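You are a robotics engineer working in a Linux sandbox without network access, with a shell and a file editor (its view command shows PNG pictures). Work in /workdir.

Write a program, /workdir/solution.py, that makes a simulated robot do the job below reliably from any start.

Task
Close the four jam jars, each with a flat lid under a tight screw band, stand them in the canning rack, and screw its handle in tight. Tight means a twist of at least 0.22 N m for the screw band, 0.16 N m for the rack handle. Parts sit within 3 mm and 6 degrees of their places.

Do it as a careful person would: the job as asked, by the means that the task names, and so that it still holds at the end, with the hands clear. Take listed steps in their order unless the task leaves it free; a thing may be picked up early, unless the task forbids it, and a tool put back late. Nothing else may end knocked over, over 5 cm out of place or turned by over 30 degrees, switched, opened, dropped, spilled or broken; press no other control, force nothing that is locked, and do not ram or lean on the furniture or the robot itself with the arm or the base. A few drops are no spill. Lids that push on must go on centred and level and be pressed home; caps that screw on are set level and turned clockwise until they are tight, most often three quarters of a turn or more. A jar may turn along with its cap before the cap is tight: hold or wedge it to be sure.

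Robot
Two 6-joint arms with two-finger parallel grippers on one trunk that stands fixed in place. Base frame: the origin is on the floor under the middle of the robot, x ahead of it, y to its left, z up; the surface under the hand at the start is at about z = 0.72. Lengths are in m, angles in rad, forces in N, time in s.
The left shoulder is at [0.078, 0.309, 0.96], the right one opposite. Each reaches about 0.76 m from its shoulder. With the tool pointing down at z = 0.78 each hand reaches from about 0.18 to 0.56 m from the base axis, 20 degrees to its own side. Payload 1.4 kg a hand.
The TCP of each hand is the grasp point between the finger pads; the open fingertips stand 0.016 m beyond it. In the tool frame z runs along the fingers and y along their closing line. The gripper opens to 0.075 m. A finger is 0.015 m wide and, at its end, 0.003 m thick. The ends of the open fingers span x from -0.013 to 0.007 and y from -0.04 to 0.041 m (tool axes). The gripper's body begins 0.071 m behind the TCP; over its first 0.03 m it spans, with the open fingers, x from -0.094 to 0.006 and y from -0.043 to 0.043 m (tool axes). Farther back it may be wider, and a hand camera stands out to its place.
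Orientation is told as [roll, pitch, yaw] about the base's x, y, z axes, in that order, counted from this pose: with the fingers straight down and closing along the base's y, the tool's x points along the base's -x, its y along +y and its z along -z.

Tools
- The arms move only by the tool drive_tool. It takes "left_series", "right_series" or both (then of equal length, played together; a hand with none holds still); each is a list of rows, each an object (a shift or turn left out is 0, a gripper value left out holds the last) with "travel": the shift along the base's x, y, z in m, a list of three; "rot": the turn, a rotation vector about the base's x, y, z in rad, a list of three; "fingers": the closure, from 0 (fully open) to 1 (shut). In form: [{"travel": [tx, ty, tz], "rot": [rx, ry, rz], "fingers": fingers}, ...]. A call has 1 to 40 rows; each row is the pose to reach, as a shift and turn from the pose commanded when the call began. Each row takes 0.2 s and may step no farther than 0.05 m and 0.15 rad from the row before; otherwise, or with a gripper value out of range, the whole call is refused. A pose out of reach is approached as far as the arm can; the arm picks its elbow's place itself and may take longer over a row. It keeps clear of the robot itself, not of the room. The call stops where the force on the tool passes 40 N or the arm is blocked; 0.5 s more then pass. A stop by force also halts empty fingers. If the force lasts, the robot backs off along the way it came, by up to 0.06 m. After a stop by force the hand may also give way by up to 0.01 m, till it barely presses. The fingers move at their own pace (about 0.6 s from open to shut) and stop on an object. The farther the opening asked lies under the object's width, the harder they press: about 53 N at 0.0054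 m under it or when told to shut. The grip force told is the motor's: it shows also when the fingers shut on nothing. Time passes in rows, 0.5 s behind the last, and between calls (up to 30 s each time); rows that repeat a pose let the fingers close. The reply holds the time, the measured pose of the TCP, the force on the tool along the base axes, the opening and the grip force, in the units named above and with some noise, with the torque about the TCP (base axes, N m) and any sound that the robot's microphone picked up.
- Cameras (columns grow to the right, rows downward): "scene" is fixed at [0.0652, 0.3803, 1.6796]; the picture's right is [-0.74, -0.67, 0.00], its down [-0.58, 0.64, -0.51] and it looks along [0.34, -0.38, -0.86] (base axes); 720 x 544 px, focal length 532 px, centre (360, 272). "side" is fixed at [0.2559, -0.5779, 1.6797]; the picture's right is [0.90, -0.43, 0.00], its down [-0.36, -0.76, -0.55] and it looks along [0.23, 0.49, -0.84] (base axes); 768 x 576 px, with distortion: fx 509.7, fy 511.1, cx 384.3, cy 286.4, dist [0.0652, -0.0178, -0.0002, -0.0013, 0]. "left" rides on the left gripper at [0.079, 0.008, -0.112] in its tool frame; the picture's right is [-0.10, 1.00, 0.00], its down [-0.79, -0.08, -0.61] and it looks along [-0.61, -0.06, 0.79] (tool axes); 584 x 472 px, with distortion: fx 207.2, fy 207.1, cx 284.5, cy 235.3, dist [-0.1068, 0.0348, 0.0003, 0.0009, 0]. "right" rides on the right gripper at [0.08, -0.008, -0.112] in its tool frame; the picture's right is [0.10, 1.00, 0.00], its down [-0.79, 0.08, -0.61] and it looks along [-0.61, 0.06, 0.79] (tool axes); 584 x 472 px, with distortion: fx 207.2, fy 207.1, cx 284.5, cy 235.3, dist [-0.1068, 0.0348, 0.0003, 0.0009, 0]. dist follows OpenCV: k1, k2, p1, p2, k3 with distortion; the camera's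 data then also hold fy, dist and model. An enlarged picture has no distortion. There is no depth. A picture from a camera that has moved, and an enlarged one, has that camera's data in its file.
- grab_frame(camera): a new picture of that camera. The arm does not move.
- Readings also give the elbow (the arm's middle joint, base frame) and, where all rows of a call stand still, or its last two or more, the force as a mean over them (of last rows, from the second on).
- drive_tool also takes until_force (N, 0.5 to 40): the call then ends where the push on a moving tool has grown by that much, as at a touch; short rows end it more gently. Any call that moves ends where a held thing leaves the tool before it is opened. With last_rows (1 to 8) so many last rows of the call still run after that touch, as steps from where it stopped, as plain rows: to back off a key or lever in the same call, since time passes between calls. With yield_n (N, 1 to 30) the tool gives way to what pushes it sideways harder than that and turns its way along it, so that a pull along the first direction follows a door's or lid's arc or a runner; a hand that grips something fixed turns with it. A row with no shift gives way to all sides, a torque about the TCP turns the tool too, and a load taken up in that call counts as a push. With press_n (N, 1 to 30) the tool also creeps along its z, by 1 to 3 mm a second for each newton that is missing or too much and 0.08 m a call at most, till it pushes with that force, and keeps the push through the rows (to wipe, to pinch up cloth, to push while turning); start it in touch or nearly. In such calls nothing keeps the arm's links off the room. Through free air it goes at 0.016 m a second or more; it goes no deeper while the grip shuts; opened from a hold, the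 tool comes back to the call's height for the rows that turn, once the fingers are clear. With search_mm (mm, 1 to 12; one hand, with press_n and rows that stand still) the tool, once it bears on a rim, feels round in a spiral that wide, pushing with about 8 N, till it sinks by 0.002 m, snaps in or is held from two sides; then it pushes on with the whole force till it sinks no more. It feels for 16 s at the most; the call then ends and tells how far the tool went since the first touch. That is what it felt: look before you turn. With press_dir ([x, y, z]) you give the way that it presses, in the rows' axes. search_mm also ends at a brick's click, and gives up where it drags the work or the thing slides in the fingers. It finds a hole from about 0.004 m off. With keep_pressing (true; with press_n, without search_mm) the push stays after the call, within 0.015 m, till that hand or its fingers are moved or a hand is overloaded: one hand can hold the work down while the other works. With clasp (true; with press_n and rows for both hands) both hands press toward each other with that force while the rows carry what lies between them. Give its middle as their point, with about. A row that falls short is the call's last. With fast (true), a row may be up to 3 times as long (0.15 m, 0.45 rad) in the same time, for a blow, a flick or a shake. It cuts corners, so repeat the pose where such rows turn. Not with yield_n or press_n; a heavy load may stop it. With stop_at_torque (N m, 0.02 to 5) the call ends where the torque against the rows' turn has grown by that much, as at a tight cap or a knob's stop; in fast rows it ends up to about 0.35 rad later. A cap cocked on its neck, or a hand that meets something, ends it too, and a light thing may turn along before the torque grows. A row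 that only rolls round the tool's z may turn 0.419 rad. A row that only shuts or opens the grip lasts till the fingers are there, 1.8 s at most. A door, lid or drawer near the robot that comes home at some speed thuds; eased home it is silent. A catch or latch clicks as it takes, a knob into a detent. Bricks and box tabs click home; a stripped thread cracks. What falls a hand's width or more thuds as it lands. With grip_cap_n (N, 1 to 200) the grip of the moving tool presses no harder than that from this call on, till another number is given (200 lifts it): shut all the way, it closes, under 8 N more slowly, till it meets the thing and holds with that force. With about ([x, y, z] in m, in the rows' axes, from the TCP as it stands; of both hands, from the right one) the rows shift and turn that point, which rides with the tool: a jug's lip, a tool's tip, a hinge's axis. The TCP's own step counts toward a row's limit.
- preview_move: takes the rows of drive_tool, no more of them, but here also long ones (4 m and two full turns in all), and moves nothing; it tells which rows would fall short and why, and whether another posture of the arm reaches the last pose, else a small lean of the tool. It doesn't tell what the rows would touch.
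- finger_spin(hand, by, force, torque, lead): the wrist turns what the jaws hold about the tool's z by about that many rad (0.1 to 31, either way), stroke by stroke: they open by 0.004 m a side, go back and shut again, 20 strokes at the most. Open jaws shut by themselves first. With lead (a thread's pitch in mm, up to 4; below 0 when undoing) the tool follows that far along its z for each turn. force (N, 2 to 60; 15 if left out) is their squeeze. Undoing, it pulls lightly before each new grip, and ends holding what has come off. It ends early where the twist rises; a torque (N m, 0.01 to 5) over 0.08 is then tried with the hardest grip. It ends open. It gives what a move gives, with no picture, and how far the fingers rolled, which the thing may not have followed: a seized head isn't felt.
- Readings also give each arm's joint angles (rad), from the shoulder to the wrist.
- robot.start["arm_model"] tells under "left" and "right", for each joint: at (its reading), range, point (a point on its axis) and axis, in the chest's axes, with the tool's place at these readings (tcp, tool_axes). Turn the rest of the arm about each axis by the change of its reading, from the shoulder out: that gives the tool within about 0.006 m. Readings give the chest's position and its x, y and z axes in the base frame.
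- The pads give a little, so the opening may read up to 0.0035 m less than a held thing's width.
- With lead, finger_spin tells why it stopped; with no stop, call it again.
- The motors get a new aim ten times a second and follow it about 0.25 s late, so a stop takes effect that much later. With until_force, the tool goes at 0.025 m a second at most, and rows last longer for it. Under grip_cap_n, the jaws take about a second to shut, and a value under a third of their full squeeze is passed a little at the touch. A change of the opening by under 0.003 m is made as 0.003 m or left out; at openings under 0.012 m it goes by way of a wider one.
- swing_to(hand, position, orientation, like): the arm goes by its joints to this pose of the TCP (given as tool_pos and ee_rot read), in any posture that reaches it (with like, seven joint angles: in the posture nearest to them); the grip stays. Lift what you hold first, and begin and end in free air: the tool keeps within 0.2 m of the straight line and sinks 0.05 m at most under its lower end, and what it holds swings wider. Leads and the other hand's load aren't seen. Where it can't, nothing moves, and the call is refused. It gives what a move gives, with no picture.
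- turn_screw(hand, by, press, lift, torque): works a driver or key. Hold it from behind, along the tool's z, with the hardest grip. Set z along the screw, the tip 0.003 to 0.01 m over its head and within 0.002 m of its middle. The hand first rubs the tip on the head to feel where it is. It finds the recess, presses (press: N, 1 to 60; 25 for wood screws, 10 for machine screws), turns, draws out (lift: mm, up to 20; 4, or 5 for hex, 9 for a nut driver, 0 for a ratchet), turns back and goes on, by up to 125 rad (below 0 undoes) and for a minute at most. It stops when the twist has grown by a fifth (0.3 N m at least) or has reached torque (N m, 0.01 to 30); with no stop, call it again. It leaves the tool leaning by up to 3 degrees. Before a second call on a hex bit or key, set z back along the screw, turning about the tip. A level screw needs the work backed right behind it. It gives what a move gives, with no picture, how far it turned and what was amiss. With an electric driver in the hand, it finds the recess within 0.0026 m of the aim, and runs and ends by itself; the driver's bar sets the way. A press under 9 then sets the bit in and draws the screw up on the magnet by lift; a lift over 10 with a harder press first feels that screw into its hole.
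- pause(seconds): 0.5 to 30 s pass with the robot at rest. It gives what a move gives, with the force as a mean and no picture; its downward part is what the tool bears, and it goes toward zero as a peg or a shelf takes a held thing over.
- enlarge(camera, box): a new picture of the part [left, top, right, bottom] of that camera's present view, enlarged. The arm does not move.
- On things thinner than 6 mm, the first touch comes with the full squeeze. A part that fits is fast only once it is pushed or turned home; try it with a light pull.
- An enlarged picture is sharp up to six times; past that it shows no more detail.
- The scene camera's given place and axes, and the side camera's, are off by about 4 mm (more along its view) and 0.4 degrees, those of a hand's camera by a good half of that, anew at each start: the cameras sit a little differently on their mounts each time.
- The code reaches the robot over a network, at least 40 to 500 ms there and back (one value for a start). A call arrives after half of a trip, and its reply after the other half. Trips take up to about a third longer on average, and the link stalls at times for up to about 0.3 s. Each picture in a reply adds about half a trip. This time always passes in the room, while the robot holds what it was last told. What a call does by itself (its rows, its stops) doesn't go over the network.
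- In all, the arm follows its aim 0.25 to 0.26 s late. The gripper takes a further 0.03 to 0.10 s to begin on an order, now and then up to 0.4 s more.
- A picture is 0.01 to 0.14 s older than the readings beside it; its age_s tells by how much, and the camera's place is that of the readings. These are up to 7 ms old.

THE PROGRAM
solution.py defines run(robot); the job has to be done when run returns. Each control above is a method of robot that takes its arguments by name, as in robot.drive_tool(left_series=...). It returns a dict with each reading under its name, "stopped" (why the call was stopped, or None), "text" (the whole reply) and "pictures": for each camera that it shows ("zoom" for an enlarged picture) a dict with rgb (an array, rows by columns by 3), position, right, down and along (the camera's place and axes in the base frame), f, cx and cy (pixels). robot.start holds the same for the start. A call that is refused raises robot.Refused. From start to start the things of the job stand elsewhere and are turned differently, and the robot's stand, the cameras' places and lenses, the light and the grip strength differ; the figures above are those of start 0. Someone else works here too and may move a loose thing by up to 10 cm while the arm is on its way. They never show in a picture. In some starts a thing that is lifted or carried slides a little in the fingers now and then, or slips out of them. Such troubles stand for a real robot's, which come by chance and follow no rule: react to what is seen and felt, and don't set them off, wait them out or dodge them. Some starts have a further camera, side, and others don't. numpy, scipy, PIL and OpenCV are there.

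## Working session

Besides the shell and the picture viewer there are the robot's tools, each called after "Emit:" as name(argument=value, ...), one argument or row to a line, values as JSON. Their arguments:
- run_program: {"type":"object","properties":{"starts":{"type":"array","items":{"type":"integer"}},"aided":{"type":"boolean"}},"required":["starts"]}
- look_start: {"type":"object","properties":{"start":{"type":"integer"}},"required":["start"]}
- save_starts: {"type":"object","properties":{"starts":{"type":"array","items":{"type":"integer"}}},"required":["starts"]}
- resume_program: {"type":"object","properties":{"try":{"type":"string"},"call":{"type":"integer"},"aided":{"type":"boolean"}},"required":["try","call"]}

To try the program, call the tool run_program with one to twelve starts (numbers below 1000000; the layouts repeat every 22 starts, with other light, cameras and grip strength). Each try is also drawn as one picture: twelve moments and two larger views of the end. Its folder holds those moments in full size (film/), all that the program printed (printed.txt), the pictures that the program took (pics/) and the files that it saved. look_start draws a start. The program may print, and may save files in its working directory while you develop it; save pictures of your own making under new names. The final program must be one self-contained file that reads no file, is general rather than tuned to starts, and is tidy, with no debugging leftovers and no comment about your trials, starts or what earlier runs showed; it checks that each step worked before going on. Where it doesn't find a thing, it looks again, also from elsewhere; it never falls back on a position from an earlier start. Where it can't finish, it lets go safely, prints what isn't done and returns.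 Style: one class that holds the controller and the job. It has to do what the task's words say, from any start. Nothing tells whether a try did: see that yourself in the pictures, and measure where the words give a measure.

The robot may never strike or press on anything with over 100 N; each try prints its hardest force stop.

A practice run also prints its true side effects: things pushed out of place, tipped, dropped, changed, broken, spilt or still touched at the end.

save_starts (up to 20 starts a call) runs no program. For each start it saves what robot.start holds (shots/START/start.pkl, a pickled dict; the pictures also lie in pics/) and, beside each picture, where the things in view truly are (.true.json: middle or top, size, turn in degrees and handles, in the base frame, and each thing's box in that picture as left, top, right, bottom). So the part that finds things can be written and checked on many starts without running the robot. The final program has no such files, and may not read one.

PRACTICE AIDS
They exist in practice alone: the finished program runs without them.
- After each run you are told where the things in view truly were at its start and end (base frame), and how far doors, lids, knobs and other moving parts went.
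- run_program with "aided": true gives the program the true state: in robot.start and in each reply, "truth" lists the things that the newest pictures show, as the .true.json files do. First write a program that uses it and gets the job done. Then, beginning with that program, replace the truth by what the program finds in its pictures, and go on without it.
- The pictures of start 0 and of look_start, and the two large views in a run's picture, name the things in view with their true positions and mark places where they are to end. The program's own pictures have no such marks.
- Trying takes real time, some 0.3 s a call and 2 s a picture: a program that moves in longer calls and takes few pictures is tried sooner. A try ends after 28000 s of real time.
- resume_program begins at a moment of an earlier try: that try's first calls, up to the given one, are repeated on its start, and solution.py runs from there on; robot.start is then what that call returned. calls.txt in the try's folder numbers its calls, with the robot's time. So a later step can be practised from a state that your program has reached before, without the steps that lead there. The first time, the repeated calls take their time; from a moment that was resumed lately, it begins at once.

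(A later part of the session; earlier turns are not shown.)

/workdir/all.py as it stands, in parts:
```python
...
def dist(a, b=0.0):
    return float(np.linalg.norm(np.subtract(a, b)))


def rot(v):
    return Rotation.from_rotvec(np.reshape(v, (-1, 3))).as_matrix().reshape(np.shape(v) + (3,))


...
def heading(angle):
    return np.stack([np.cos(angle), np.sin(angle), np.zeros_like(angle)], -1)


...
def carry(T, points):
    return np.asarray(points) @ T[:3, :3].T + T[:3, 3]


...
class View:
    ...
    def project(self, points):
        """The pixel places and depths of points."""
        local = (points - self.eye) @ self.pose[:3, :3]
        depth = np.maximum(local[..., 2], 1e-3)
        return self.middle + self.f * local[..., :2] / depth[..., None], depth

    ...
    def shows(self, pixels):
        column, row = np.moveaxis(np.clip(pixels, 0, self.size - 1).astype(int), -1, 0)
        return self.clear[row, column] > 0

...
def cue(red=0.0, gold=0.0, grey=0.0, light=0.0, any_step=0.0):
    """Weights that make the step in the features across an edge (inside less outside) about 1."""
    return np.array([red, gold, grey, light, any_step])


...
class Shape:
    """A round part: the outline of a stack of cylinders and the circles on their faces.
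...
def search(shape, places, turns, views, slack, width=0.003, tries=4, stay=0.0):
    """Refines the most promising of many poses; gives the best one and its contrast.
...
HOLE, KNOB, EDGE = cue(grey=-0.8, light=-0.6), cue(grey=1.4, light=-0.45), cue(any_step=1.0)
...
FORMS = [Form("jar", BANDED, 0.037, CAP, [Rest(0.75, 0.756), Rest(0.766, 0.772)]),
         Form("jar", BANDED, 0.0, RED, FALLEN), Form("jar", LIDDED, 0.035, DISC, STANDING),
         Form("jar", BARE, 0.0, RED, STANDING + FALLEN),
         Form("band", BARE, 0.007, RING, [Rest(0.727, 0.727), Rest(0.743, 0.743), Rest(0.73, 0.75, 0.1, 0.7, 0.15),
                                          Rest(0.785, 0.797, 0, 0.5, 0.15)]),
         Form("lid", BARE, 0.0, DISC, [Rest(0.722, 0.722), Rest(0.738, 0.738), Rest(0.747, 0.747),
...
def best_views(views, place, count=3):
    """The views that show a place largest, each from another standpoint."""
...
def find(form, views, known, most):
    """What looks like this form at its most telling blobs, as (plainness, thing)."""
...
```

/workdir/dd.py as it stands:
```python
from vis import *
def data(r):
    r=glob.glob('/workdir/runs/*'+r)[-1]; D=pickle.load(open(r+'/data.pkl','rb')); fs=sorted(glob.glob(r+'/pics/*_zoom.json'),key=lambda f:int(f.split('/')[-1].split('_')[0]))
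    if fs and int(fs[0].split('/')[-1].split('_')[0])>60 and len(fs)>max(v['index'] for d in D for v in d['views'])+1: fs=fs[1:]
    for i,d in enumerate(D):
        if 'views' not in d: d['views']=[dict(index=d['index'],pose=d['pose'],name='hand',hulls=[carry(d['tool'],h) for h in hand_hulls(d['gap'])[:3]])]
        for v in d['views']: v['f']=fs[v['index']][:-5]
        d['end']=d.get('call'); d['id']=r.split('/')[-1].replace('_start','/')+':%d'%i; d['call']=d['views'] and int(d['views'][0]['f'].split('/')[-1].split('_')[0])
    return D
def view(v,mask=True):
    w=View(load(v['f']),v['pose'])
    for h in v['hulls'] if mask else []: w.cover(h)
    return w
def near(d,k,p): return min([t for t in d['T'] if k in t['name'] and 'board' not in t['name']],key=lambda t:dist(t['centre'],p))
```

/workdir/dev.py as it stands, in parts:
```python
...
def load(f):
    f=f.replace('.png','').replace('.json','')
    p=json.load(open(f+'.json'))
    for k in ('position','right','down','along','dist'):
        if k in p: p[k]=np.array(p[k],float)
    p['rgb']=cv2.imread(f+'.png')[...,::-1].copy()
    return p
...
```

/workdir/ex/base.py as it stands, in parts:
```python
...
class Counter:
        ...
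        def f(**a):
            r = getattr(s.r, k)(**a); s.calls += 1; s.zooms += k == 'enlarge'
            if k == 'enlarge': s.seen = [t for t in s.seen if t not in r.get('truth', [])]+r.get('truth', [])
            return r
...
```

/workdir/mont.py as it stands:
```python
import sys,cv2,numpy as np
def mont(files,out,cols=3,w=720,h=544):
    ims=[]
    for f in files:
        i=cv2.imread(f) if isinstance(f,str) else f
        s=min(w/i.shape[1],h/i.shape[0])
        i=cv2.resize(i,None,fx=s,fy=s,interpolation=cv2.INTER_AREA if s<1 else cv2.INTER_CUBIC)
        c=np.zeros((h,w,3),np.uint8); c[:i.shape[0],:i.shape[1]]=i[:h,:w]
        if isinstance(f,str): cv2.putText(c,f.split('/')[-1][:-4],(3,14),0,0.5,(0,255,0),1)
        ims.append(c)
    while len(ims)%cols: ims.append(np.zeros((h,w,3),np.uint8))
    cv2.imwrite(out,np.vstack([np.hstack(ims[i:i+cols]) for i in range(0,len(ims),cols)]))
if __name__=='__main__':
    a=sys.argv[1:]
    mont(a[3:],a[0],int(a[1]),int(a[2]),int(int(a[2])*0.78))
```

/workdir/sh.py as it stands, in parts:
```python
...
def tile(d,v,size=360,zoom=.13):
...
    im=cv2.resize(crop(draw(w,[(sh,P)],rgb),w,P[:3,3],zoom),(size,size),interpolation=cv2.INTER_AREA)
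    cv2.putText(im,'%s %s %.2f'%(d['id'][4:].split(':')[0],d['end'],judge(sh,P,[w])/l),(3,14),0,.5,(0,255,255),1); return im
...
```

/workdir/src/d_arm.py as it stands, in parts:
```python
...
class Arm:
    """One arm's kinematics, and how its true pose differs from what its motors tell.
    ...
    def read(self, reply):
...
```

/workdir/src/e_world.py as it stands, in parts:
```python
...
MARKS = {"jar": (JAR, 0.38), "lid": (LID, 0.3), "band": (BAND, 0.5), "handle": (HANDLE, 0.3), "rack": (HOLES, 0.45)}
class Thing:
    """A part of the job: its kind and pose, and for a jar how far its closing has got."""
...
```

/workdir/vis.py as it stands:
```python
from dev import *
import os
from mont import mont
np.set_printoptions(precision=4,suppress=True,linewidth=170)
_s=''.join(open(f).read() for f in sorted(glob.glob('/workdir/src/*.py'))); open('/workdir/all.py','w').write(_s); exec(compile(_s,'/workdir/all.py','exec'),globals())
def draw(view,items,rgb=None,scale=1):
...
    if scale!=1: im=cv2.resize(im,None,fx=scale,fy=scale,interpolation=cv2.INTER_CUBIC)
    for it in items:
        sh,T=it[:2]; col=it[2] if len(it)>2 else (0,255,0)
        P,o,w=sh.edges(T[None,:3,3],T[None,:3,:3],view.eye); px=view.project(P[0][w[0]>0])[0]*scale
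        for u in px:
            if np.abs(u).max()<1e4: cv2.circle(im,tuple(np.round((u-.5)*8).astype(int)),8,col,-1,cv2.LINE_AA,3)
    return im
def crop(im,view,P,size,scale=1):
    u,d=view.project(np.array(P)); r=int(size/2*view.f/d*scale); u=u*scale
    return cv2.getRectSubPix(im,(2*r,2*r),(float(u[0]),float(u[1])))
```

```bash
cd /workdir; cat sh.py | head -40; ls shots/17/pics runs/028_start105/pics | head -40; cat t44.py
```

```text
# sh.py RUN call... : overlays of the records ending at these calls
import sys
from dd import *
def masked(d,v):
    w=view(v); p=d['found'][:3,3]
    return w.without(carry(P,h) for k,s,P in d['others'] if k not in('rack','board') and (d['kind']=='rack' or dist(w.eye,P[:3,3])<dist(w.eye,p)) for h in Thing(k,P,s).hulls())
def thing(d,pose):
    th=Thing(d['kind'],pose,d['stage']); th.cap=d['cap']; return th
def tile(d,v,size=360,zoom=.13):
    w=masked(d,v); th=thing(d,d['found']); sh,l,h=th.mark(); P=shifted(th.pose,h*th.axis); rgb=(np.exp(w.logs)-10)*(.45+.55*w.clear[...,None])
    im=cv2.resize(crop(draw(w,[(sh,P)],rgb),w,P[:3,3],zoom),(size,size),interpolation=cv2.INTER_AREA)
    cv2.putText(im,'%s %s %.2f'%(d['id'][4:].split(':')[0],d['end'],judge(sh,P,[w])/l),(3,14),0,.5,(0,255,255),1); return im
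if __name__=='__main__':
    ims=[]
    for a in sys.argv[1:]:
        if not a.isdigit() or '_' in a: D=data(a); continue
        ims+=[tile(d,v) for d in D if d['end']==int(a) for v in d['views']]
    mont(ims,'v/a.png',min(4,len(ims)),360,360)
runs/028_start105/pics:
000_left.json
000_left.png
000_right.json
000_right.png
000_scene.json
000_scene.png
000_side.json
000_side.png
006_zoom.json
006_zoom.png
007_zoom.json
007_zoom.png
011_zoom.json
011_zoom.png
012_zoom.json
012_zoom.png
015_zoom.json
015_zoom.png
016_zoom.json
016_zoom.png
020_zoom.json
020_zoom.png
021_zoom.json
021_zoom.png
025_zoom.json
025_zoom.png
028_zoom.json
028_zoom.png
031_zoom.json
031_zoom.png
033_zoom.json
033_zoom.png
036_zoom.json
036_zoom.png
041_zoom.json
041_zoom.png
042_zoom.json
042_zoom.png
045_zoom.json
# first surveys of recorded runs: leads and finds against the truth
import sys,time
from sh import *
def truths(D):
    T={}
    for t in D[0]['T']:
        if 'size' in t: T[(t['name'],tuple(t['centre']))]=t
    return list(T.values())
for r in sys.argv[3:]:
    D=data(r); d=D[0]; T=truths(D); V=[view(v) for v in d['views']][:int(sys.argv[2])]
    known=[Thing(k,P,s) for k,s,P in d['others'] if k in('board','rack')]; off=(known[0].place-[t for t in T if 'canning' in t['name']][0]['centre'])*[1,1,0]
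    for form in FORMS:
        if form.stage or form.kind not in sys.argv[1]: continue
        TT=[t for t in T if form.kind in t['name'] and 'board' not in t['name']]; t0=time.time(); s=''
        if form.kind=='jar': s+=' leads '+' '.join('%.0f'%(1e3*min([dist(np.cross(unit(p-v.eye),t['centre']+off-p)) for v in V for st,p in leads(form,v) if st>.55],default=1)) for t in TT)
        t0=time.time(); F=sorted(find(form,V,known,len(TT)+3),key=first,reverse=True)
        for pl,th in F:
            t=min(TT,key=lambda t:dist(t['centre']+off,th.place)); e=dist(t['centre']+off,th.place)*1e3; tl=np.degrees(between(th.axis,UP))
            s+=' | %.1f'%pl+(' e%.0f'%e+' t%.0f/%d'%(tl,t['tilt'])*bool(tl>3 or t['tilt']) if e<30 else ' x'+str(th.place[:2].round(2))*bool(pl>1.1))
        print(r[-2:],form.kind,'%ds'%(time.time()-t0),s)
```

View /workdir/shots/17/pics/000_scene.png

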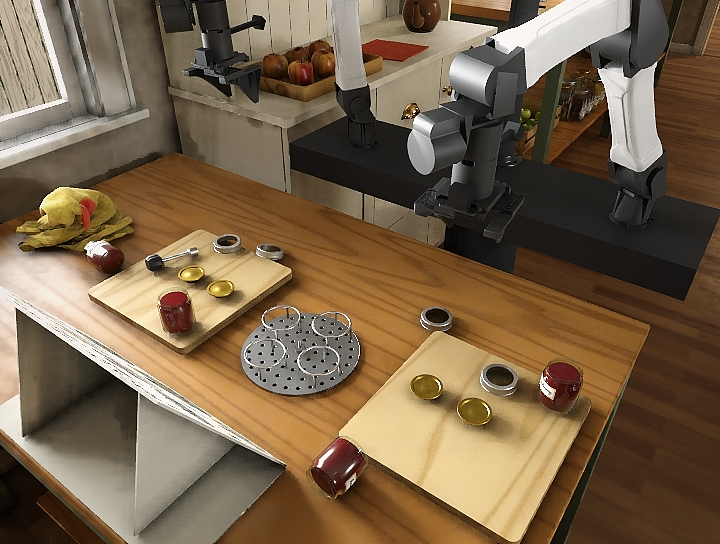

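```bash
cd /workdir; export OMP_NUM_THREADS=1; cat dd.py | head -40; python3 sh.py 028_start105 92 94; python3 t44.py jar 7 028_start105 028_start100 028_start92 028_start96 028_start101
```

```text
from vis import *
def data(r):
    r=glob.glob('/workdir/runs/*'+r)[-1]; D=pickle.load(open(r+'/data.pkl','rb')); fs=sorted(glob.glob(r+'/pics/*_zoom.json'),key=lambda f:int(f.split('/')[-1].split('_')[0]))
    if fs and int(fs[0].split('/')[-1].split('_')[0])>60 and len(fs)>max(v['index'] for d in D for v in d['views'])+1: fs=fs[1:]
    for i,d in enumerate(D):
        if 'views' not in d: d['views']=[dict(index=d['index'],pose=d['pose'],name='hand',hulls=[carry(d['tool'],h) for h in hand_hulls(d['gap'])[:3]])]
        for v in d['views']: v['f']=fs[v['index']][:-5]
        d['end']=d.get('call'); d['id']=r.split('/')[-1].replace('_start','/')+':%d'%i; d['call']=d['views'] and int(d['views'][0]['f'].split('/')[-1].split('_')[0])
    return D
def view(v,mask=True):
    w=View(load(v['f']),v['pose'])
    for h in v['hulls'] if mask else []: w.cover(h)
    return w
def near(d,k,p): return min([t for t in d['T'] if k in t['name'] and 'board' not in t['name']],key=lambda t:dist(t['centre'],p))
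05 jar 10s  leads 3 2 1 14 | 1.9 e1 | 1.8 e2 | 1.4 x[ 0.38 -0.23] | 1.3 e1 t90/90 | 1.0 x | 0.9 e19 t90/90 | 0.2 x
00 jar 7s  leads 5 3 7 7 | 1.9 e2 | 1.8 e2 | 1.8 e2 | 1.0 e3 t61/56 | 0.5 x | 0.4 x
92 jar 16s  leads 2 12 7 4 | 1.8 e1 | 1.6 e2 | 1.2 e6 t90/90 | 1.1 e3 t90/90 | 1.1 x | 1.1 e10 t90/90 | 0.9 e12 t90/90
96 jar 7s  leads 2 2 1 1 | 1.8 x[ 0.6 -0.7] | 1.7 e0 | 1.7 e1 | 1.5 e1 | 1.4 e1 t19/21 | -0.4 x
01 jar 9s  leads 19 5 4 2 | 2.0 e2 | 1.9 e3 | 1.9 e6 | 1.2 x[ 0.58 -0.69] | 0.9 x | 0.9 x | 0.1 x
```

View /workdir/v/a.png

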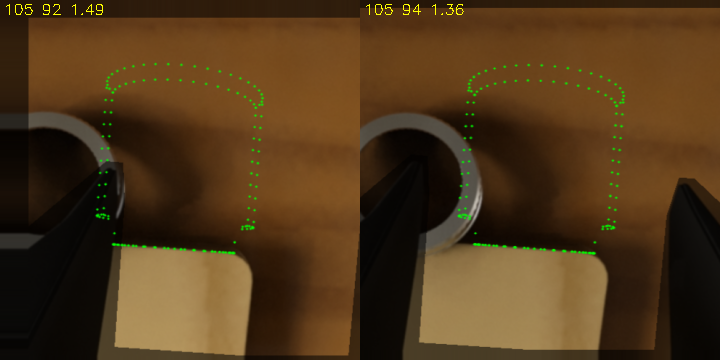

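```bash
cd /workdir; cat src/b_see.py; cat vis.py
```

```text
# ---------------------------------------------------------------- seeing

class View:
    """A distortion-free picture, its camera's pose and its colour features."""

    def __init__(self, picture, pose=None):
        self.pose = camera_pose(picture) if pose is None else pose
        self.f, self.middle = picture["f"], np.array([picture["cx"], picture["cy"]])
        self.logs = np.log(cv2.GaussianBlur(picture["rgb"].astype(np.float32), (0, 0), 0.7) + 10)
        self.size = np.array(self.logs.shape[1::-1])
        r, g, b = np.moveaxis(self.logs, -1, 0)
        red, gold = (r - g) - 0.5 * (g - b), (g - b) - 1.5 * (r - g)
        red, gold = (np.maximum(a - np.clip(np.median(a[::8, ::8]), -0.3, 0.4), 0) for a in (red, gold))
        self.features = np.dstack([np.log1p(3 * red), gold, b - r, (r + g + b) / 3])
        self.clear = np.zeros(self.logs.shape[:2], np.uint8)
        self.clear[2:-2, 2:-2] = 1

    @property
    def eye(self):
        return self.pose[:3, 3]

    def project(self, points):
        """The pixel places and depths of points."""
        local = (points - self.eye) @ self.pose[:3, :3]
        depth = np.maximum(local[..., 2], 1e-3)
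        return self.middle + self.f * local[..., :2] / depth[..., None], depth

    def rays(self, pixels):
        flat = (np.asarray(pixels, float) - self.middle) / self.f
        return unit(np.concatenate([flat, np.ones_like(flat[..., :1])], -1) @ self.pose[:3, :3].T)

    def shows(self, pixels):
        column, row = np.moveaxis(np.clip(pixels, 0, self.size - 1).astype(int), -1, 0)
        return self.clear[row, column] > 0

    def cover(self, points):
        """Leaves out what lies behind the convex body with these corners."""
        pixels, depths = self.project(points)
        if depths.min() > 0.01:
            cv2.fillConvexPoly(self.clear, cv2.convexHull(np.clip(pixels, -20000, 20000).astype(np.int32)), 0)

    def without(self, hulls):
        """A copy that leaves out what lies behind these convex bodies."""
        view = copy(self)
        view.clear = self.clear.copy()
        for hull in hulls:
            view.cover(hull)
        return view

    def read(self, image, pixels):
        grid = (pixels - 0.5).astype(np.float32).reshape(-1, pixels.shape[-2], 2)
        values = cv2.remap(image, grid, None, cv2.INTER_LINEAR, borderMode=cv2.BORDER_REPLICATE)
        return values.reshape(pixels.shape[:-1] + (-1,))


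def camera_pose(picture):
    axes = np.column_stack([picture["right"], picture["down"], picture["along"]])
    return frame(picture["position"], Rotation.from_matrix(axes).as_matrix())


def cue(red=0.0, gold=0.0, grey=0.0, light=0.0, any_step=0.0):
    """Weights that make the step in the features across an edge (inside less outside) about 1."""
    return np.array([red, gold, grey, light, any_step])


def sharpness(inside, outside):
    """How unlike two colours are, from 0 to 1."""
    step = np.linalg.norm(inside - outside, axis=-1)
    return step / (step + 0.25)


class Shape:
    """A round part: the outline of a stack of cylinders and the circles on their faces.

    cylinders: (radius, bottom, top, cue); circles: (radius, height, cue, weight);
    glass: cylinders that hide nothing, as (radius, bottom, top, cue, weight).
    """

    enough = 0.7

    def __init__(self, cylinders, circles=(), glass=(), pitch=0.004):
        self.solids = np.array([c[:3] for c in cylinders])
        rows = []
        for r, low, high, colour, weight in [(*c, 1.0) for c in cylinders if c[3] is not None] + list(glass):
            rows += [(r, h, a, 0, 1, (low + high) / 2, weight, *colour)
                     for h in (low, high) for a in self.spread(r, pitch)]
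            count = int((high - low) / pitch)
            rows += [(r, h, 0, side, 1, h, weight, *colour) for side in (-1, 1)
                     for h in low + (np.arange(count) + 0.5) * (high - low) / max(count, 1)]
        for r, h, colour, weight in circles:
            rows += [(r, h, a, 0, 0, h, weight, *colour) for a in self.spread(r, pitch)]
        rows = np.array(rows)
        self.r, self.h, self.angle, self.side, self.outline, self.core, self.weight = rows.T[:7]
        self.cues = rows[:, 7:]

    @staticmethod
    def spread(radius, pitch):
        count = max(8, int(2 * np.pi * radius / pitch))
        return (np.arange(count) + 0.5) * 2 * np.pi / count

    def edges(self, places, turns, eye):
        """For each pose: edge points, their outward directions across the line of sight, weights."""
        axis = turns[:, :, 2]
        height = np.sum((eye - places) * axis, -1, keepdims=True)
        radial = eye - places - height * axis
        reach = np.linalg.norm(radial, axis=-1, keepdims=True) + 1e-9
        near = unit(radial + 1e-9 * turns[:, :, 0])
        angle = self.angle + self.side * np.arccos(np.minimum(self.r / reach, 1))
        cos, sin = np.cos(angle), np.sin(angle)
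        local = np.stack([self.r * cos, self.r * sin, self.h + 0 * cos], -1)
        sight = np.stack([reach, 0 * reach, height], -1) - local
        along = np.where(self.side[:, None] == 0, np.stack([-sin, cos, 0 * cos], -1), UP)
        out = unit(np.cross(sight, along))
        out *= np.sign(np.sum(out * (local - self.core[:, None] * UP), -1, keepdims=True))
        weight = self.weight * ((self.side == 0) | (reach > self.r)) * ~self.hidden(local, sight)
        weight = weight * np.linalg.norm(np.cross(unit(sight), along), axis=-1)
        axes = np.stack([near, np.cross(axis, near), axis], 1)
        return places[:, None] + local @ axes, out @ axes, weight

    def hidden(self, local, sight):
        hidden = np.zeros(local.shape[:-1], bool)
        rise = np.where(np.abs(sight[..., 2]) < 1e-9, 1e-9, sight[..., 2])
        flat, run = local[..., :2], sight[..., :2]
        nearest = -np.sum(flat * run, -1) / (np.sum(run * run, -1) + 1e-12)
        for r, low, high in self.solids:
            a, b = (low + 1e-4 - local[..., 2]) / rise, (high - 1e-4 - local[..., 2]) / rise
            start, end = np.minimum(a, b), np.maximum(a, b)
            start = np.where(self.outline > 0, start, np.maximum(start, 0))
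            gap = np.linalg.norm(flat + run * np.clip(nearest, start, end)[..., None], axis=-1)
            hidden |= (start < end) & (gap < r - 5e-5)
        return hidden


class Pattern:
    """Edges that are fixed on a thing, given as outlines with the direction of their outside."""

    def __init__(self, starts, ends, outs, colour, count=1, enough=0.7):
        starts, ends, self.enough = np.array(starts), np.array(ends), enough
        shares = (np.arange(count) + 0.5)[:, None, None] / count
        self.points = (starts + shares * (ends - starts)).reshape(-1, 3)
        self.alongs, self.outs = np.tile(ends - starts, (count, 1)), np.tile(outs, (count, 1))
        self.cues = np.tile(colour, (len(self.points), 1))

    def edges(self, places, turns, eye):
        axes = turns.transpose(0, 2, 1)
        points = places[:, None] + self.points @ axes
        out = unit(np.cross(eye - points, self.alongs @ axes))
        out *= np.sign(np.sum(out * (self.outs @ axes), -1, keepdims=True))
        return points, out, np.ones(points.shape[:2])


def contrast(shape, places, turns, view, width):
    """How plainly the edges of each pose show (up to 1), and which share of them is in view."""
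    points, out, weight = shape.edges(places, turns, view.eye)
    inner, outer = view.project(points - width * out)[0], view.project(points + width * out)[0]
    step = np.sum((view.read(view.features, inner) - view.read(view.features, outer)) * shape.cues[:, :4], -1)
    if shape.cues[:, 4].any():
        along = (outer - inner)[..., ::-1] * [0.5, -0.5]
        samples = [view.read(view.logs, pixels) for pixels in (inner, outer, inner - along, inner + along)]
        step += shape.cues[:, 4] * (sharpness(*samples[:2]) - sharpness(*samples[2:]))
    seen = weight * view.shows(inner) * view.shows(outer)
    total = seen.sum(-1) + 1e-9
    return np.sum(seen * np.clip(step, -0.5, 1), -1) / total, total / np.maximum(weight.sum(-1), 20)


def edge_equations(shape, pose, view, width):
    """Normal equations for the shift and turn that bring the shape's edges onto those seen."""
    points, out, weight = (a[0] for a in shape.edges(pose[None, :3, 3], pose[None, :3, :3], view.eye))
    keep = weight >= min(weight.max(), 1e-9)
    points, out, weight, cues = points[keep], out[keep], weight[keep], shape.cues[keep]
    width = max(width, 2.5 * dist(pose[:3, 3], view.eye) / view.f)
    offsets = np.linspace(-1.6, 1.6, 17) * width
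    pixels = view.project(points[:, None] + offsets[:, None] * out[:, None])[0]
    level = np.sum(view.read(view.features, pixels) * cues[:, None, :4], -1)
    logs = view.read(view.logs, pixels)
    colours = np.exp(logs)
    drop = np.maximum(level[:, :-2] - level[:, 2:] + cues[:, 4:] * sharpness(logs[:, :-2], logs[:, 2:]), 0)
    drop *= np.exp(-0.5 * (offsets[1:-1] / width) ** 2)
    mass = drop * np.linalg.norm(colours[:, :-2] - colours[:, 2:], axis=-1) + 1e-9
    mass /= mass.sum(1, keepdims=True)
    miss = mass @ offsets[1:-1]
    spread = mass @ offsets[1:-1] ** 2 - miss ** 2
    weight = weight * view.shows(pixels).all(1) * np.clip(2.5 * drop.max(1), 0, 1) ** 2
    weight = weight / (1 + (miss / (0.5 * width)) ** 2) / (spread + (0.3 * width) ** 2)
    rows = np.hstack([out, np.cross(points - pose[:3, 3], out)])
    return rows.T @ (weight[:, None] * rows), rows.T @ (weight * miss)


def fit(shape, pose, views, prior, slack, widths=(0.003, 0.002, 0.001, 0.0005)):
    """Draws a pose onto the edges in the views; slack is how far it may stray from the prior."""
    stiffness = np.diag(1 / np.square(slack))
    for width in np.repeat(widths, 3):
        normal = stiffness.copy()
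        pull = stiffness @ np.r_[prior[:3, 3] - pose[:3, 3], rotvec(prior[:3, :3] @ pose[:3, :3].T)]
        for view in views:
            A, b = edge_equations(shape, pose, view, width)
            normal, pull = normal + A, pull + b
        step = np.linalg.solve(normal, pull)
        pose = frame(pose[:3, 3] + step[:3], rot(step[3:]) @ pose[:3, :3])
    return pose


def judge(shape, pose, views):
    """The contrast of one pose, as a mean over the views by how much of it each shows.

    As cameras disagree a little, each of several views may shift the pose by a few millimetres.
    """
    found = []
    for view in views:
        own = fit(shape, pose, [view], pose, [0.0004] * 3 + [1e-3] * 3, (0.002, 0.0007)) if len(views) > 1 else pose
        width = max(0.001, 1.5 * dist(pose[:3, 3], view.eye) / view.f)
        found.append(contrast(shape, own[None, :3, 3], own[None, :3, :3], view, width))
    score, share = np.array(found)[..., 0].T
    return float(score @ share / max(share.sum(), shape.enough))


def scatter(pose, slack, count):
    """Poses drawn at random round one."""
    noise = np.random.default_rng(count).uniform(-1, 1, (count, 6)) * slack
    noise[0] = 0
    return pose[:3, 3] + noise[:, :3], rot(noise[:, 3:]) @ pose[:3, :3]


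def search(shape, places, turns, views, slack, width=0.003, tries=4, stay=0.0):
    """Refines the most promising of many poses; gives the best one and its contrast.

    With stay, the first pose is expected: each metre away from it counts as so much less contrast.
    """
    scores = np.where(np.arange(len(places)), 0, stay)
    for view in views:
        score, share = contrast(shape, places, turns, view, width)
        scores = scores + score * np.minimum(1, share / shape.enough)
    starts = [frame(places[i], turns[i]) for i in np.argsort(-scores)[:tries]]
    poses = [fit(shape, start, views, start, slack, np.geomspace(width, 0.0005, 4)) for start in starts]
    found = [(pose, judge(shape, pose, views)) for pose in poses]
    return max(found, key=lambda item: item[1] - stay * dist(item[0][:3, 3], places[0]))
from dev import *
import os
from mont import mont
np.set_printoptions(precision=4,suppress=True,linewidth=170)
_s=''.join(open(f).read() for f in sorted(glob.glob('/workdir/src/*.py'))); open('/workdir/all.py','w').write(_s); exec(compile(_s,'/workdir/all.py','exec'),globals())
def draw(view,items,rgb=None,scale=1):
    im=np.ascontiguousarray(np.clip(np.exp(view.logs)-10 if rgb is None else rgb,0,255).astype(np.uint8)[...,::-1])
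    if scale!=1: im=cv2.resize(im,None,fx=scale,fy=scale,interpolation=cv2.INTER_CUBIC)
    for it in items:
        sh,T=it[:2]; col=it[2] if len(it)>2 else (0,255,0)
        P,o,w=sh.edges(T[None,:3,3],T[None,:3,:3],view.eye); px=view.project(P[0][w[0]>0])[0]*scale
        for u in px:
            if np.abs(u).max()<1e4: cv2.circle(im,tuple(np.round((u-.5)*8).astype(int)),8,col,-1,cv2.LINE_AA,3)
    return im
def crop(im,view,P,size,scale=1):
    u,d=view.project(np.array(P)); r=int(size/2*view.f/d*scale); u=u*scale
    return cv2.getRectSubPix(im,(2*r,2*r),(float(u[0]),float(u[1])))
```

```bash
cd /workdir; export OMP_NUM_THREADS=1; cat > t51.py <<'E'
# crops of fallen jars in the first surveys, with the jam feature
import sys
from sh import *
ims=[]
for r in sys.argv[1:]:
    D=data(r); d=D[0]; T={(t['name'],tuple(t['centre'])):t for t in d['T'] if 'size' in t}.values(); V=[view(v) for v in d['views']]
    known=[Thing(k,P,s) for k,s,P in d['others'] if k in('rack',)]; off=(known[0].place-[t for t in T if 'canning' in t['name']][0]['centre'])*[1,1,0]
    for t in T:
        if 'jar' in t['name'] and 'board' not in t['name'] and t['tilt']>3:
            p=t['centre']+off; B=best_views(V,p)
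            for v in (B+B+B)[:3]:
                rgb=np.exp(v.logs)-10; im=crop(draw(v,[],rgb*(.6+.4*v.clear[...,None])),v,p,.13); n=im.shape[0]; im=cv2.resize(im,(200,200),interpolation=cv2.INTER_CUBIC)
                cv2.putText(im,'%s t%d %dpx'%(r[-3:],t['tilt'],n),(3,14),0,.5,(0,255,255),1); ims.append(im)
mont(ims,'v/a.png',6,200,200)
E
ls runs | grep -E '^(024|028)' | tr '\n' ' '; python3 t51.py 028_start105 028_start100 028_start92 028_start96 028_start101 028_start90 028_start93 028_start102
```

```text
024_start66 024_start67 024_start69 024_start71 024_start72 024_start74 028_start100 028_start101 028_start102 028_start105 028_start88 028_start89 028_start90 028_start92 028_start93 028_start95 028_start96 028_start97 
```

View /workdir/v/a.png

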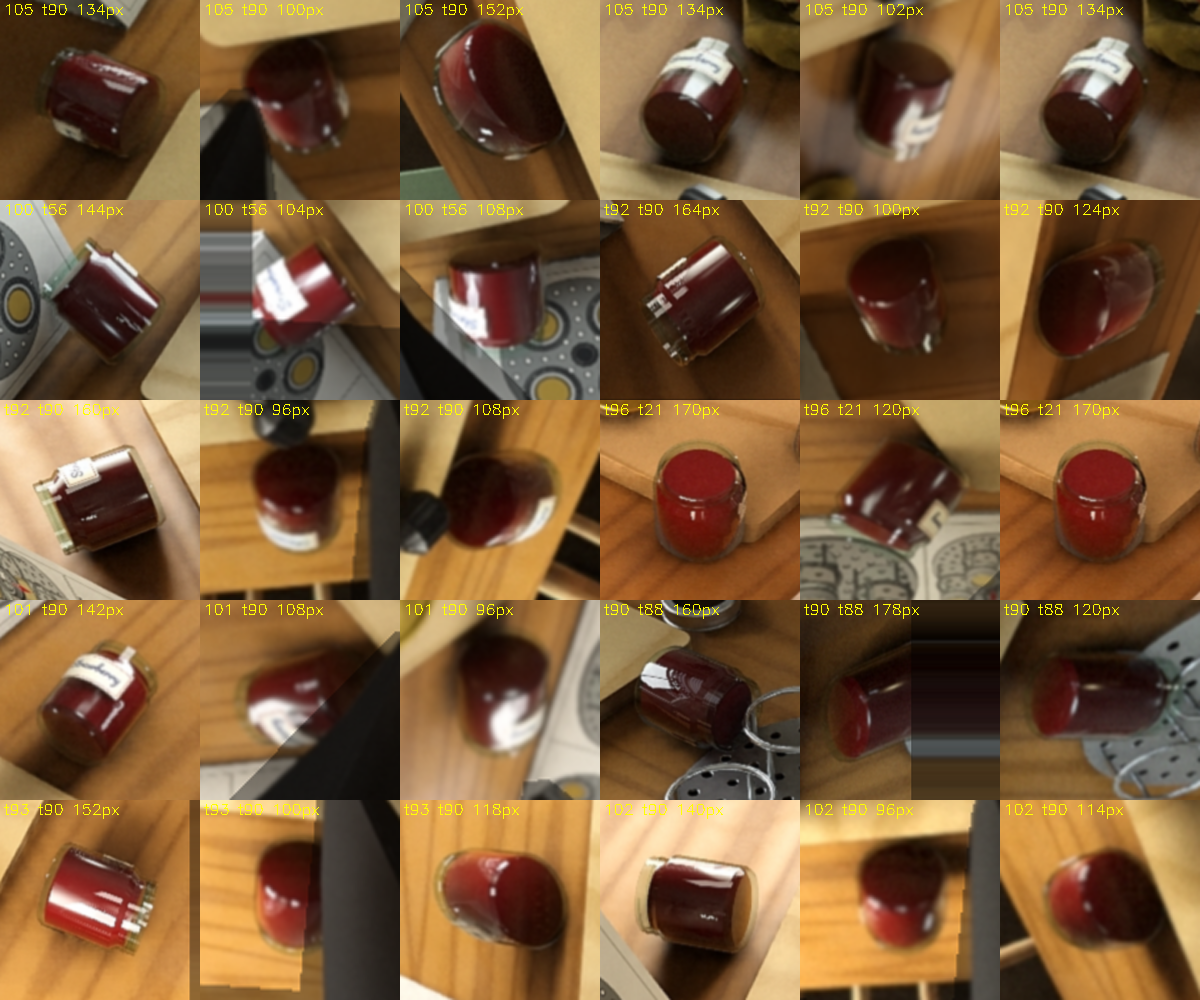

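```bash
cd /workdir; ls shots/12/pics shots/34/pics shots/4/pics shots/26/pics | tr '\n' ' '; python3 mont.py v/a.png 2 700 shots/12/pics/000_scene.png shots/4/pics/000_scene.png $(ls shots/12/pics/000_side.png shots/34/pics/000_side.png 2>/dev/null| head -1) $(ls shots/4/pics/000_side.png shots/26/pics/000_side.png 2>/dev/null| head -1); sed -n '2,20p;120,150p' runs/028_start100/log.txt | grep -v "lid\|band\|pedes" | cut -c1-150;  sed -n '2,8p;134,175p' runs/028_start92/log.txt | cut -c1-150
```

```text
shots/12/pics: 000_left.json 000_left.png 000_left.true.json 000_right.json 000_right.png 000_right.true.json 000_scene.json 000_scene.png 000_scene.true.json 000_side.json 000_side.png 000_side.true.json  shots/26/pics: 000_left.json 000_left.png 000_left.true.json 000_right.json 000_right.png 000_right.true.json 000_scene.json 000_scene.png 000_scene.true.json 000_side.json 000_side.png 000_side.true.json  shots/34/pics: 000_left.json 000_left.png 000_left.true.json 000_right.json 000_right.png 000_right.true.json 000_scene.json 000_scene.png 000_scene.true.json 000_side.json 000_side.png 000_side.true.json  shots/4/pics: 000_left.json 000_left.png 000_left.true.json 000_right.json 000_right.png 000_right.true.json 000_scene.json 000_scene.png 000_scene.true.json 000_side.json 000_side.png 000_side.true.json 84 survey 15 views 46s missing [1, 0, 0, 0]
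84     new jar  [0.661 0.083 0.769] err 1.8 -0.6 0.0
84     new jar  [0.702 0.2   0.769] err 2.4 -0.2 0.0
84     new jar  [ 0.669 -0.456  0.769] err -1.7 -0.2 0.0
84     new handle  [ 0.47  -0.525  0.749] err -2.4 1.5 -0.2 tilt 85/84
84 step 212.9 [0, 0, 0]
86    sight jar  1.5 v1 moved -0.9 1.2 0.1  err 0.9 0.6 0.1
93    grasp left jar [0.66  0.084 0.769] gap 55.3 lean 45 to axis 45
435    turn 169 of 171 False tilt 0
444    grasp left jar [0.308 0.157 0.753] gap 55.0 lean 0 to axis -0
454    strain -2deg 0.46 -0.43
466 step 1127.0 [3, 3, 3]
466 !! a jar isn't seen @steps_left
505 survey 15 views 14s missing [1, 0, 0, 0]
505 step 1225.6 [3, 3, 3]
505 !! a jar isn't seen @steps_left
540 survey 15 views 18s missing [1, 0, 0, 0]
540 step 1321.7 [3, 3, 3]
540 !! a jar isn't seen @steps_left
566 survey 11 views 14s missing [0, 0, 0, 0]
566     new jar  [ 0.613 -0.747  0.748] err -107.2 -430.7 -11.5 tilt 90/56
566 step 1395.3 [3, 3, 3, 0]
566 !! no jar is within reach @bench/fetch
571 survey 3 views 1s missing [0, 0, 0, 0]
571     old jar  [ 0.613 -0.747  0.748] err -107.2 -430.7 -11.5 tilt 90/56
571 step 1408.2 [3, 3, 3, 0]
571 !! no jar is within reach @bench/fetch
576 survey 3 views 1s missing [0, 0, 0, 0]
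576     old jar  [ 0.613 -0.747  0.748] err -107.2 -430.7 -11.5 tilt 90/56
576 step 1415.3 [3, 3, 3, 0]
576 !! no jar is within reach @bench/fetch
581 survey 3 views 1s missing [0, 0, 0, 0]
581     old jar  [ 0.613 -0.747  0.748] err -107.2 -430.7 -11.5 tilt 90/56
581 step 1422.6 [3, 3, 3, 0]
581 !! no jar is within reach @bench/fetch
90 survey 15 views 66s missing [0, 0, 0, 0]
90     new jar  [ 0.627 -0.075  0.753] err 0.1 1.0 0.0
90     new jar  [ 0.48  -0.493  0.769] err 1.9 -0.3 0.0
90     new jar  [0.711 0.251 0.745] err -5.3 -0.0 -1.6 tilt 90/90
90     new jar  [ 0.756 -0.398  0.746] err -3.2 -1.1 -1.0 tilt 90/90
90     new band  [0.416 0.314 0.743] err -1.0 -0.5 -0.5
90     new band  [0.41  0.146 0.743] err -0.3 0.3 -0.3
481    strain -0deg 0.45 -0.38
487    grip jar 2 1.7 slid -0.3 -0.2 -0.0 0.3deg err 0.9 -0.3 -0.8 tilt 1/1 | lid 1.0 0.0 33.0 t1 | band 0.0 0.0 30.0 t1
492    sight jar 2 1.7 v1 moved -1.5 -0.3 -0.6 cap 30.0 err -0.2 -0.6 -0.6 | lid 0.0 0.0 33.0 | band 0.0 0.0 30.0
492 step 1330.7 [3, 3, 3, 0]
492 !! no jar is within reach @bench/fetch
502 survey 5 views 2s missing [0, 0, 0, 0]
502 step 1345.6 [3, 3, 3, 0]
502 !! no jar is within reach @bench/fetch
507 survey 3 views 1s missing [0, 0, 0, 0]
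507 step 1356.0 [3, 3, 3, 0]
511    sight jar  1.1 v2 moved 0.0 0.0 0.0  err -3.2 -1.1 -1.0 tilt 90/90
511 !! the jar isn't where it should be @bench/fetch/take/sight/sight
545 survey 13 views 37s missing [0, 0, 0, 0]
545     new jar  [ 0.756 -0.397  0.746] err -3.3 -0.3 -1.2 tilt 90/90
545 step 1487.9 [3, 3, 3, 0]
549    sight jar  1.0 v2 moved 4.8 0.5 0.5  err 1.4 0.2 -0.7 tilt 90/90
549 !! the jar isn't where it was @bench/fetch/take
557 survey 3 views 1s missing [0, 0, 0, 0]
557     old jar  [ 0.759 -0.384  0.746] err 0.0 13.4 -0.9 tilt 90/90
557 step 1522.7 [3, 3, 3, 0]
559    sight jar  1.1 v1 moved 2.6 -12.9 0.6  err 2.6 0.5 -0.3 tilt 90/90
559 !! the jar isn't where it was @bench/fetch/take
567 survey 3 views 2s missing [0, 0, 0, 0]
567 step 1546.8 [3, 3, 3, 0]
569    sight jar  1.3 v1 moved -1.5 -0.2 0.4  err 1.1 0.3 0.1 tilt 90/90
572    grasp right jar [ 0.76  -0.397  0.747] gap 54.7 lean 51 to axis 141
574    grip jar  2.2 slid 0.5 0.4 -0.4 1.3deg err -0.2 -1.1 -2.0 tilt 93/92
579    sight jar  1.8 v1 moved -1.8 0.2 -0.6  err -0.4 -0.8 -0.6 tilt 90/90
579 step 1583.6 [3, 3, 3, 0]
581    sight jar  1.4 v1 moved 0.2 0.6 0.7  err -0.1 -0.2 0.1 tilt 90/90
589    grasp right jar [ 0.306 -0.04   0.748] gap 74.9 lean 33 to axis 60
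589 !! the hand fell short of its pose @bench/fetch/take/grasp/grasp/settle
```

View /workdir/v/a.png

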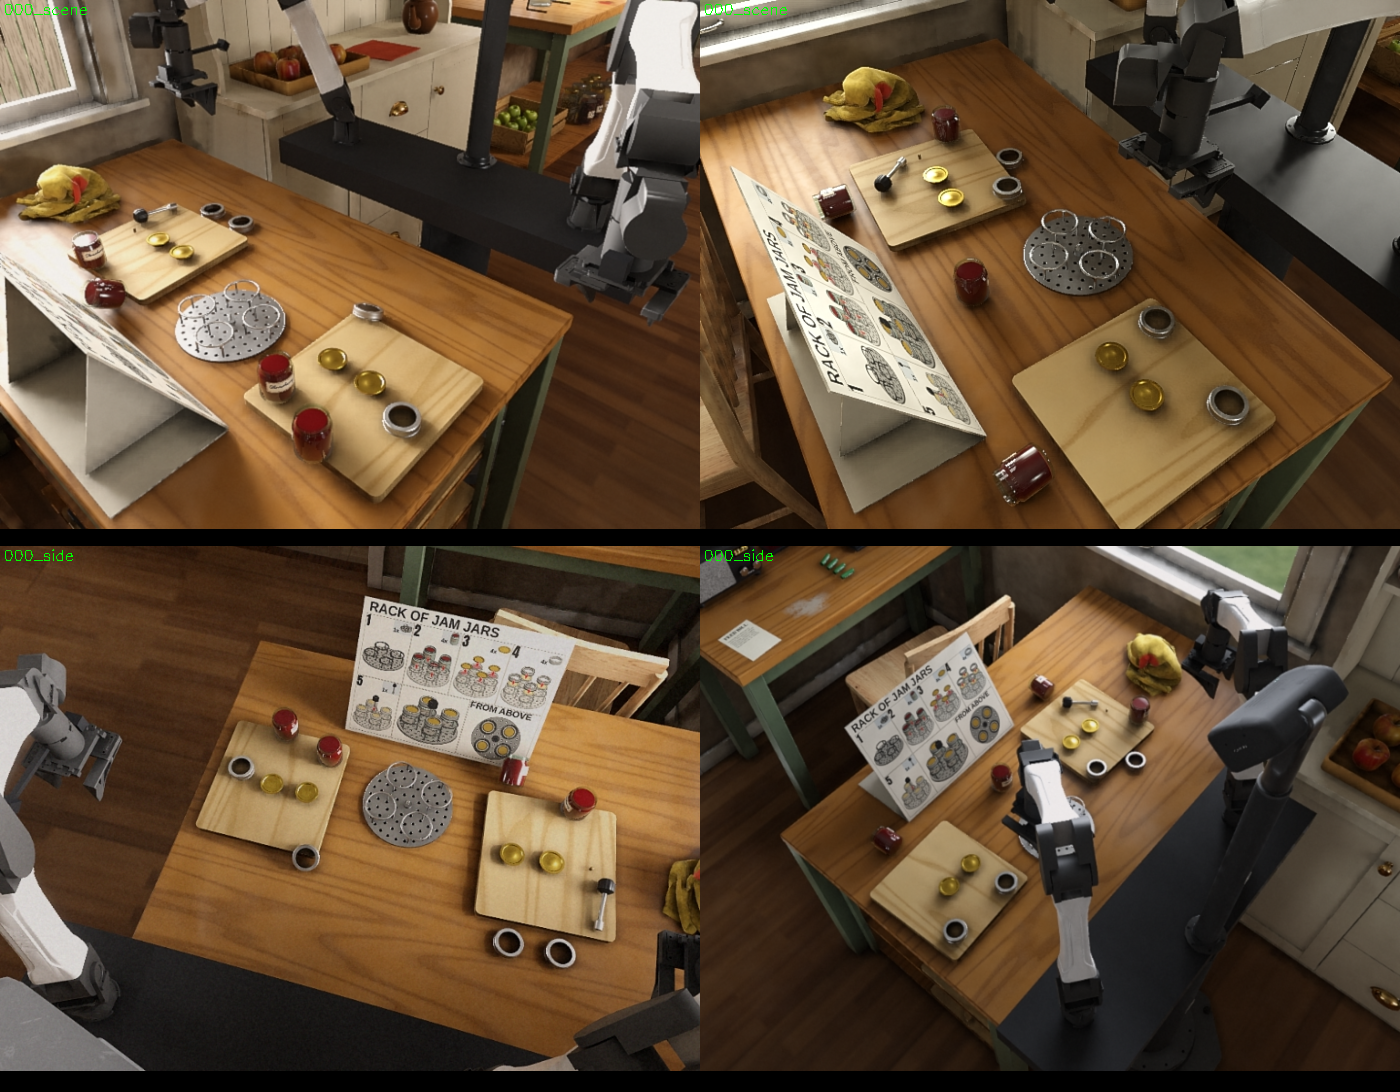

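```bash
cd /workdir; export OMP_NUM_THREADS=1
cat > t52.py <<'E'
# jar sights against the truth: error and plainness; candidates of the first surveys kept in cand.pkl
import sys,time
from sh import *
RUNS=sorted(r.split('/')[-1] for r in glob.glob('/workdir/runs/02[48]_*'))
out=[]
for r in RUNS:
    D=data(r); d=D[0]; T=list({(t['name'],tuple(t['centre'])):t for t in d['T'] if 'size' in t}.values()); V=[view(v) for v in d['views']][:7]
    known=[Thing(k,P,s) for k,s,P in d['others'] if k in('board','rack')]; off=(known[0].place-[t for t in T if 'canning' in t['name']][0]['centre'])*[1,1,0]
    TT=[t for t in T if 'jar' in t['name'] and 'board' not in t['name']]
    F=sorted(find(FORMS[3],V,known,8),key=first,reverse=True)
    out.append((r,off,TT,[(pl,th.pose) for pl,th in F]))
pickle.dump(out,open('cand.pkl','wb'))
E
time python3 t52.py; cat > t53.py <<'E'
from sh import *
P=np.array([(r*np.cos(a),r*np.sin(a),z) for z in (-.021,-.011,-.001,.009) for r,n in((.011,4),(.021,8)) for a in np.arange(n)*2*np.pi/n+z*40])
for r,off,TT,F in pickle.load(open('cand.pkl','rb')):
    d=data(r)[0]; V=[view(v) for v in d['views']][:7]; s=''
    for pl,pose in F:
        t=min(TT,key=lambda t:dist(t['centre']+off,pose[:3,3])); e=dist(t['centre']+off,pose[:3,3])*1e3
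        a=[];b=[]
        for v in best_views(V,pose[:3,3]):
            px=v.project(carry(pose,P))[0]; ok=v.shows(px); f=v.read(v.features,px[None])[0][ok]; a+=list(np.clip(f[:,0]/.6,0,1)); b+=list(np.clip(f[:,1]/.2,0,1))
        if pl>.5: s+=' | %s%.1f j%.2f'%('' if e<8 else '~' if e<30 else 'X',pl,np.mean(a))+' g%.1f'%np.mean(b)*int(np.mean(b)>.05)+' t%d'%t['tilt']*(t['tilt']>3 and e<30)
    print(r[-3:],s)
E
python3 t53.py
```

```text
t66  | 1.9 j0.85 | 1.7 j0.91 | 1.6 j0.59 | 1.6 j0.94 | X1.2 j0.61 g0.4 | X0.6 j0.29 g0.1
t67  | 1.9 j0.90 | 1.8 j0.96 | 1.7 j0.72 | 1.6 j0.79 | X0.6 j0.33
t69  | 2.0 j0.94 | 2.0 j0.95 | 1.9 j0.97 | 1.8 j0.91
t71  | 1.9 j0.85 | 1.7 j0.90 | 1.7 j0.85 t90 | 1.7 j0.69 | X1.2 j0.75 g0.2 | X1.1 j0.26 | X1.1 j0.20
t72  | 1.8 j0.71 | 1.8 j0.99 | 1.8 j0.68 | 1.7 j0.96 | X1.2 j0.52 g0.5 | X0.8 j0.24 | X0.5 j0.21
t74  | 1.8 j0.67 | 1.8 j0.81 | 1.7 j0.92 | 1.5 j0.87 t21 | X1.1 j0.61 g0.4 | X0.5 j0.31 g0.2
100  | 1.9 j0.87 | 1.8 j0.96 | 1.8 j0.78 | 1.0 j0.84 t56
101  | 2.0 j0.96 | 1.9 j0.95 | 1.9 j0.82 | X1.2 j0.57 g0.4 | X0.9 j0.80 | X0.9 j0.36
102  | 1.9 j0.90 | 1.9 j0.83 | 1.8 j0.93 t90 | 1.7 j0.57 | X0.8 j0.32 | X0.8 j0.69 g0.3 | X0.7 j0.49 g0.2 | X0.5 j0.34 g0.1
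105  | 1.9 j0.83 | 1.8 j0.95 | X1.4 j0.22 | 1.3 j0.95 t90 | X1.0 j0.54 g0.4 | ~0.9 j0.74 t90
t88  | 1.9 j0.94 | 1.7 j0.63 | 1.7 j0.98 | 1.7 j0.91 | X1.4 j0.60 g0.4 | X0.8 j0.68 g0.3
t89  | 1.9 j0.89 | 1.8 j0.95 | 1.4 j0.71 | 1.3 j0.68 | X1.0 j0.75 g0.2 | X0.8 j0.50 g0.5
t90  | 1.8 j0.92 | 1.8 j0.91 | 1.7 j0.98 | 1.1 j0.96 t88
t92  | 1.8 j0.88 | 1.6 j0.88 | 1.2 j0.96 t90 | 1.1 j0.88 t90 | X1.1 j0.55 g0.4 | ~1.1 j0.94 t90 | ~0.9 j0.82 t90 | X0.6 j0.00 g1.0
t93  | 1.8 j0.89 | 1.8 j0.93 | 1.7 j0.83 | ~1.4 j0.93 t90 | X0.6 j0.35 | X0.6 j0.25 g0.1
t95  | 1.9 j0.95 | 1.9 j0.84 | 1.7 j0.95 | 1.6 j0.91 | X0.6 j0.36
t96  | X1.8 j1.00 | 1.7 j0.74 | 1.7 j0.70 | 1.5 j0.82 | 1.4 j0.92 t21
t97  | 1.9 j0.65 | 1.8 j0.71 | 1.7 j0.77 | 1.7 j0.70 | X0.9 j0.67 | X0.6 j0.35 g0.1
real	2m42.970s
user	2m45.107s
sys	0m1.731s
```

```bash
cd /workdir; export OMP_NUM_THREADS=1; cat > jj.py <<'E'
from sh import *
import vis
def setjar(jam,glass=None,rim=(cue(red=0.6)+1.6*EDGE,2.0)):
    body=[(0.0256,-0.027,0.0148,jam),(0.0235,0.0148,0.0172,None),(0.0214,0.0172,0.025,jam)]
    G=(0.0277,-0.031,0.0155,*(glass or (cue(red=0.4,light=-0.6)+EDGE,0.4)))
    MARKS['jar']=(Shape(body,[(0.0215,0.025,*rim)],[G]),.38); return MARKS['jar'][0]
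E
cat > t54.py <<'E'
# true poses of the fallen jars in the first surveys -> fallen.pkl
from jj import *
sh=setjar(cue(red=1,grey=.6,light=-.3,any_step=.6),rim=(cue(red=0.6)+1.6*EDGE,1.0)); ims=[]; out=[]
for r,off,TT,F in pickle.load(open('cand.pkl','rb')):
    if not any(t['tilt']>3 for t in TT): continue
    d=data(r)[0]; V=[view(v) for v in d['views']]
    for t in TT:
        if t['tilt']<4: continue
        p=t['centre']+off; B=best_views(V,p,4); turns=rot(np.radians(t['tilt'])*heading(np.radians(np.arange(0,360,3.))))
        pose,s=search(sh,np.tile(p,(120,1)),turns,B,[.001,.001,.0005,.005,.005,.1],.003,8)
        out.append((r,pose)); print(r[-3:],p.round(3),'bearing %.0f'%np.degrees(np.arctan2(pose[1,2],pose[0,2])),'yaw',t['yaw'],'%.2f'%(s/.38),end=' | ')
        for v in (B+B)[:2]:
            im=cv2.resize(crop(draw(v,[(sh,pose)],scale=2),v,p,.12,2),(200,200),interpolation=cv2.INTER_AREA); cv2.putText(im,r[-3:],(3,14),0,.5,(0,255,255),1); ims.append(im)
pickle.dump(out,open('fallen.pkl','wb')); mont(ims,'v/a.png',6,200,200)
E
python3 t54.py
```

```text
t71 [ 0.703 -0.283  0.748] bearing 3 yaw 96.0 1.73 | t74 [0.675 0.121 0.76 ] bearing -94 yaw 145.0 1.53 | 100 [ 0.72  -0.316  0.759] bearing -0 yaw -19.0 1.14 | 101 [0.645 0.033 0.747] bearing -80 yaw -171.0 1.13 | 102 [ 0.767 -0.405  0.747] bearing -2 yaw 89.0 1.62 | 105 [0.728 0.135 0.747] bearing -4 yaw 87.0 1.28 | 105 [ 0.609 -0.539  0.747] bearing -93 yaw 177.0 0.86 | t90 [ 0.486 -0.202  0.748] bearing 91 yaw -179.0 1.02 | t92 [0.716 0.251 0.747] bearing 5 yaw 95.0 1.24 | t92 [ 0.759 -0.397  0.747] bearing -3 yaw -92.0 1.26 | t93 [ 0.708 -0.285  0.748] bearing 6 yaw 96.0 1.60 | t96 [0.665 0.117 0.76 ] bearing -100 yaw 145.0 1.41 | 
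```

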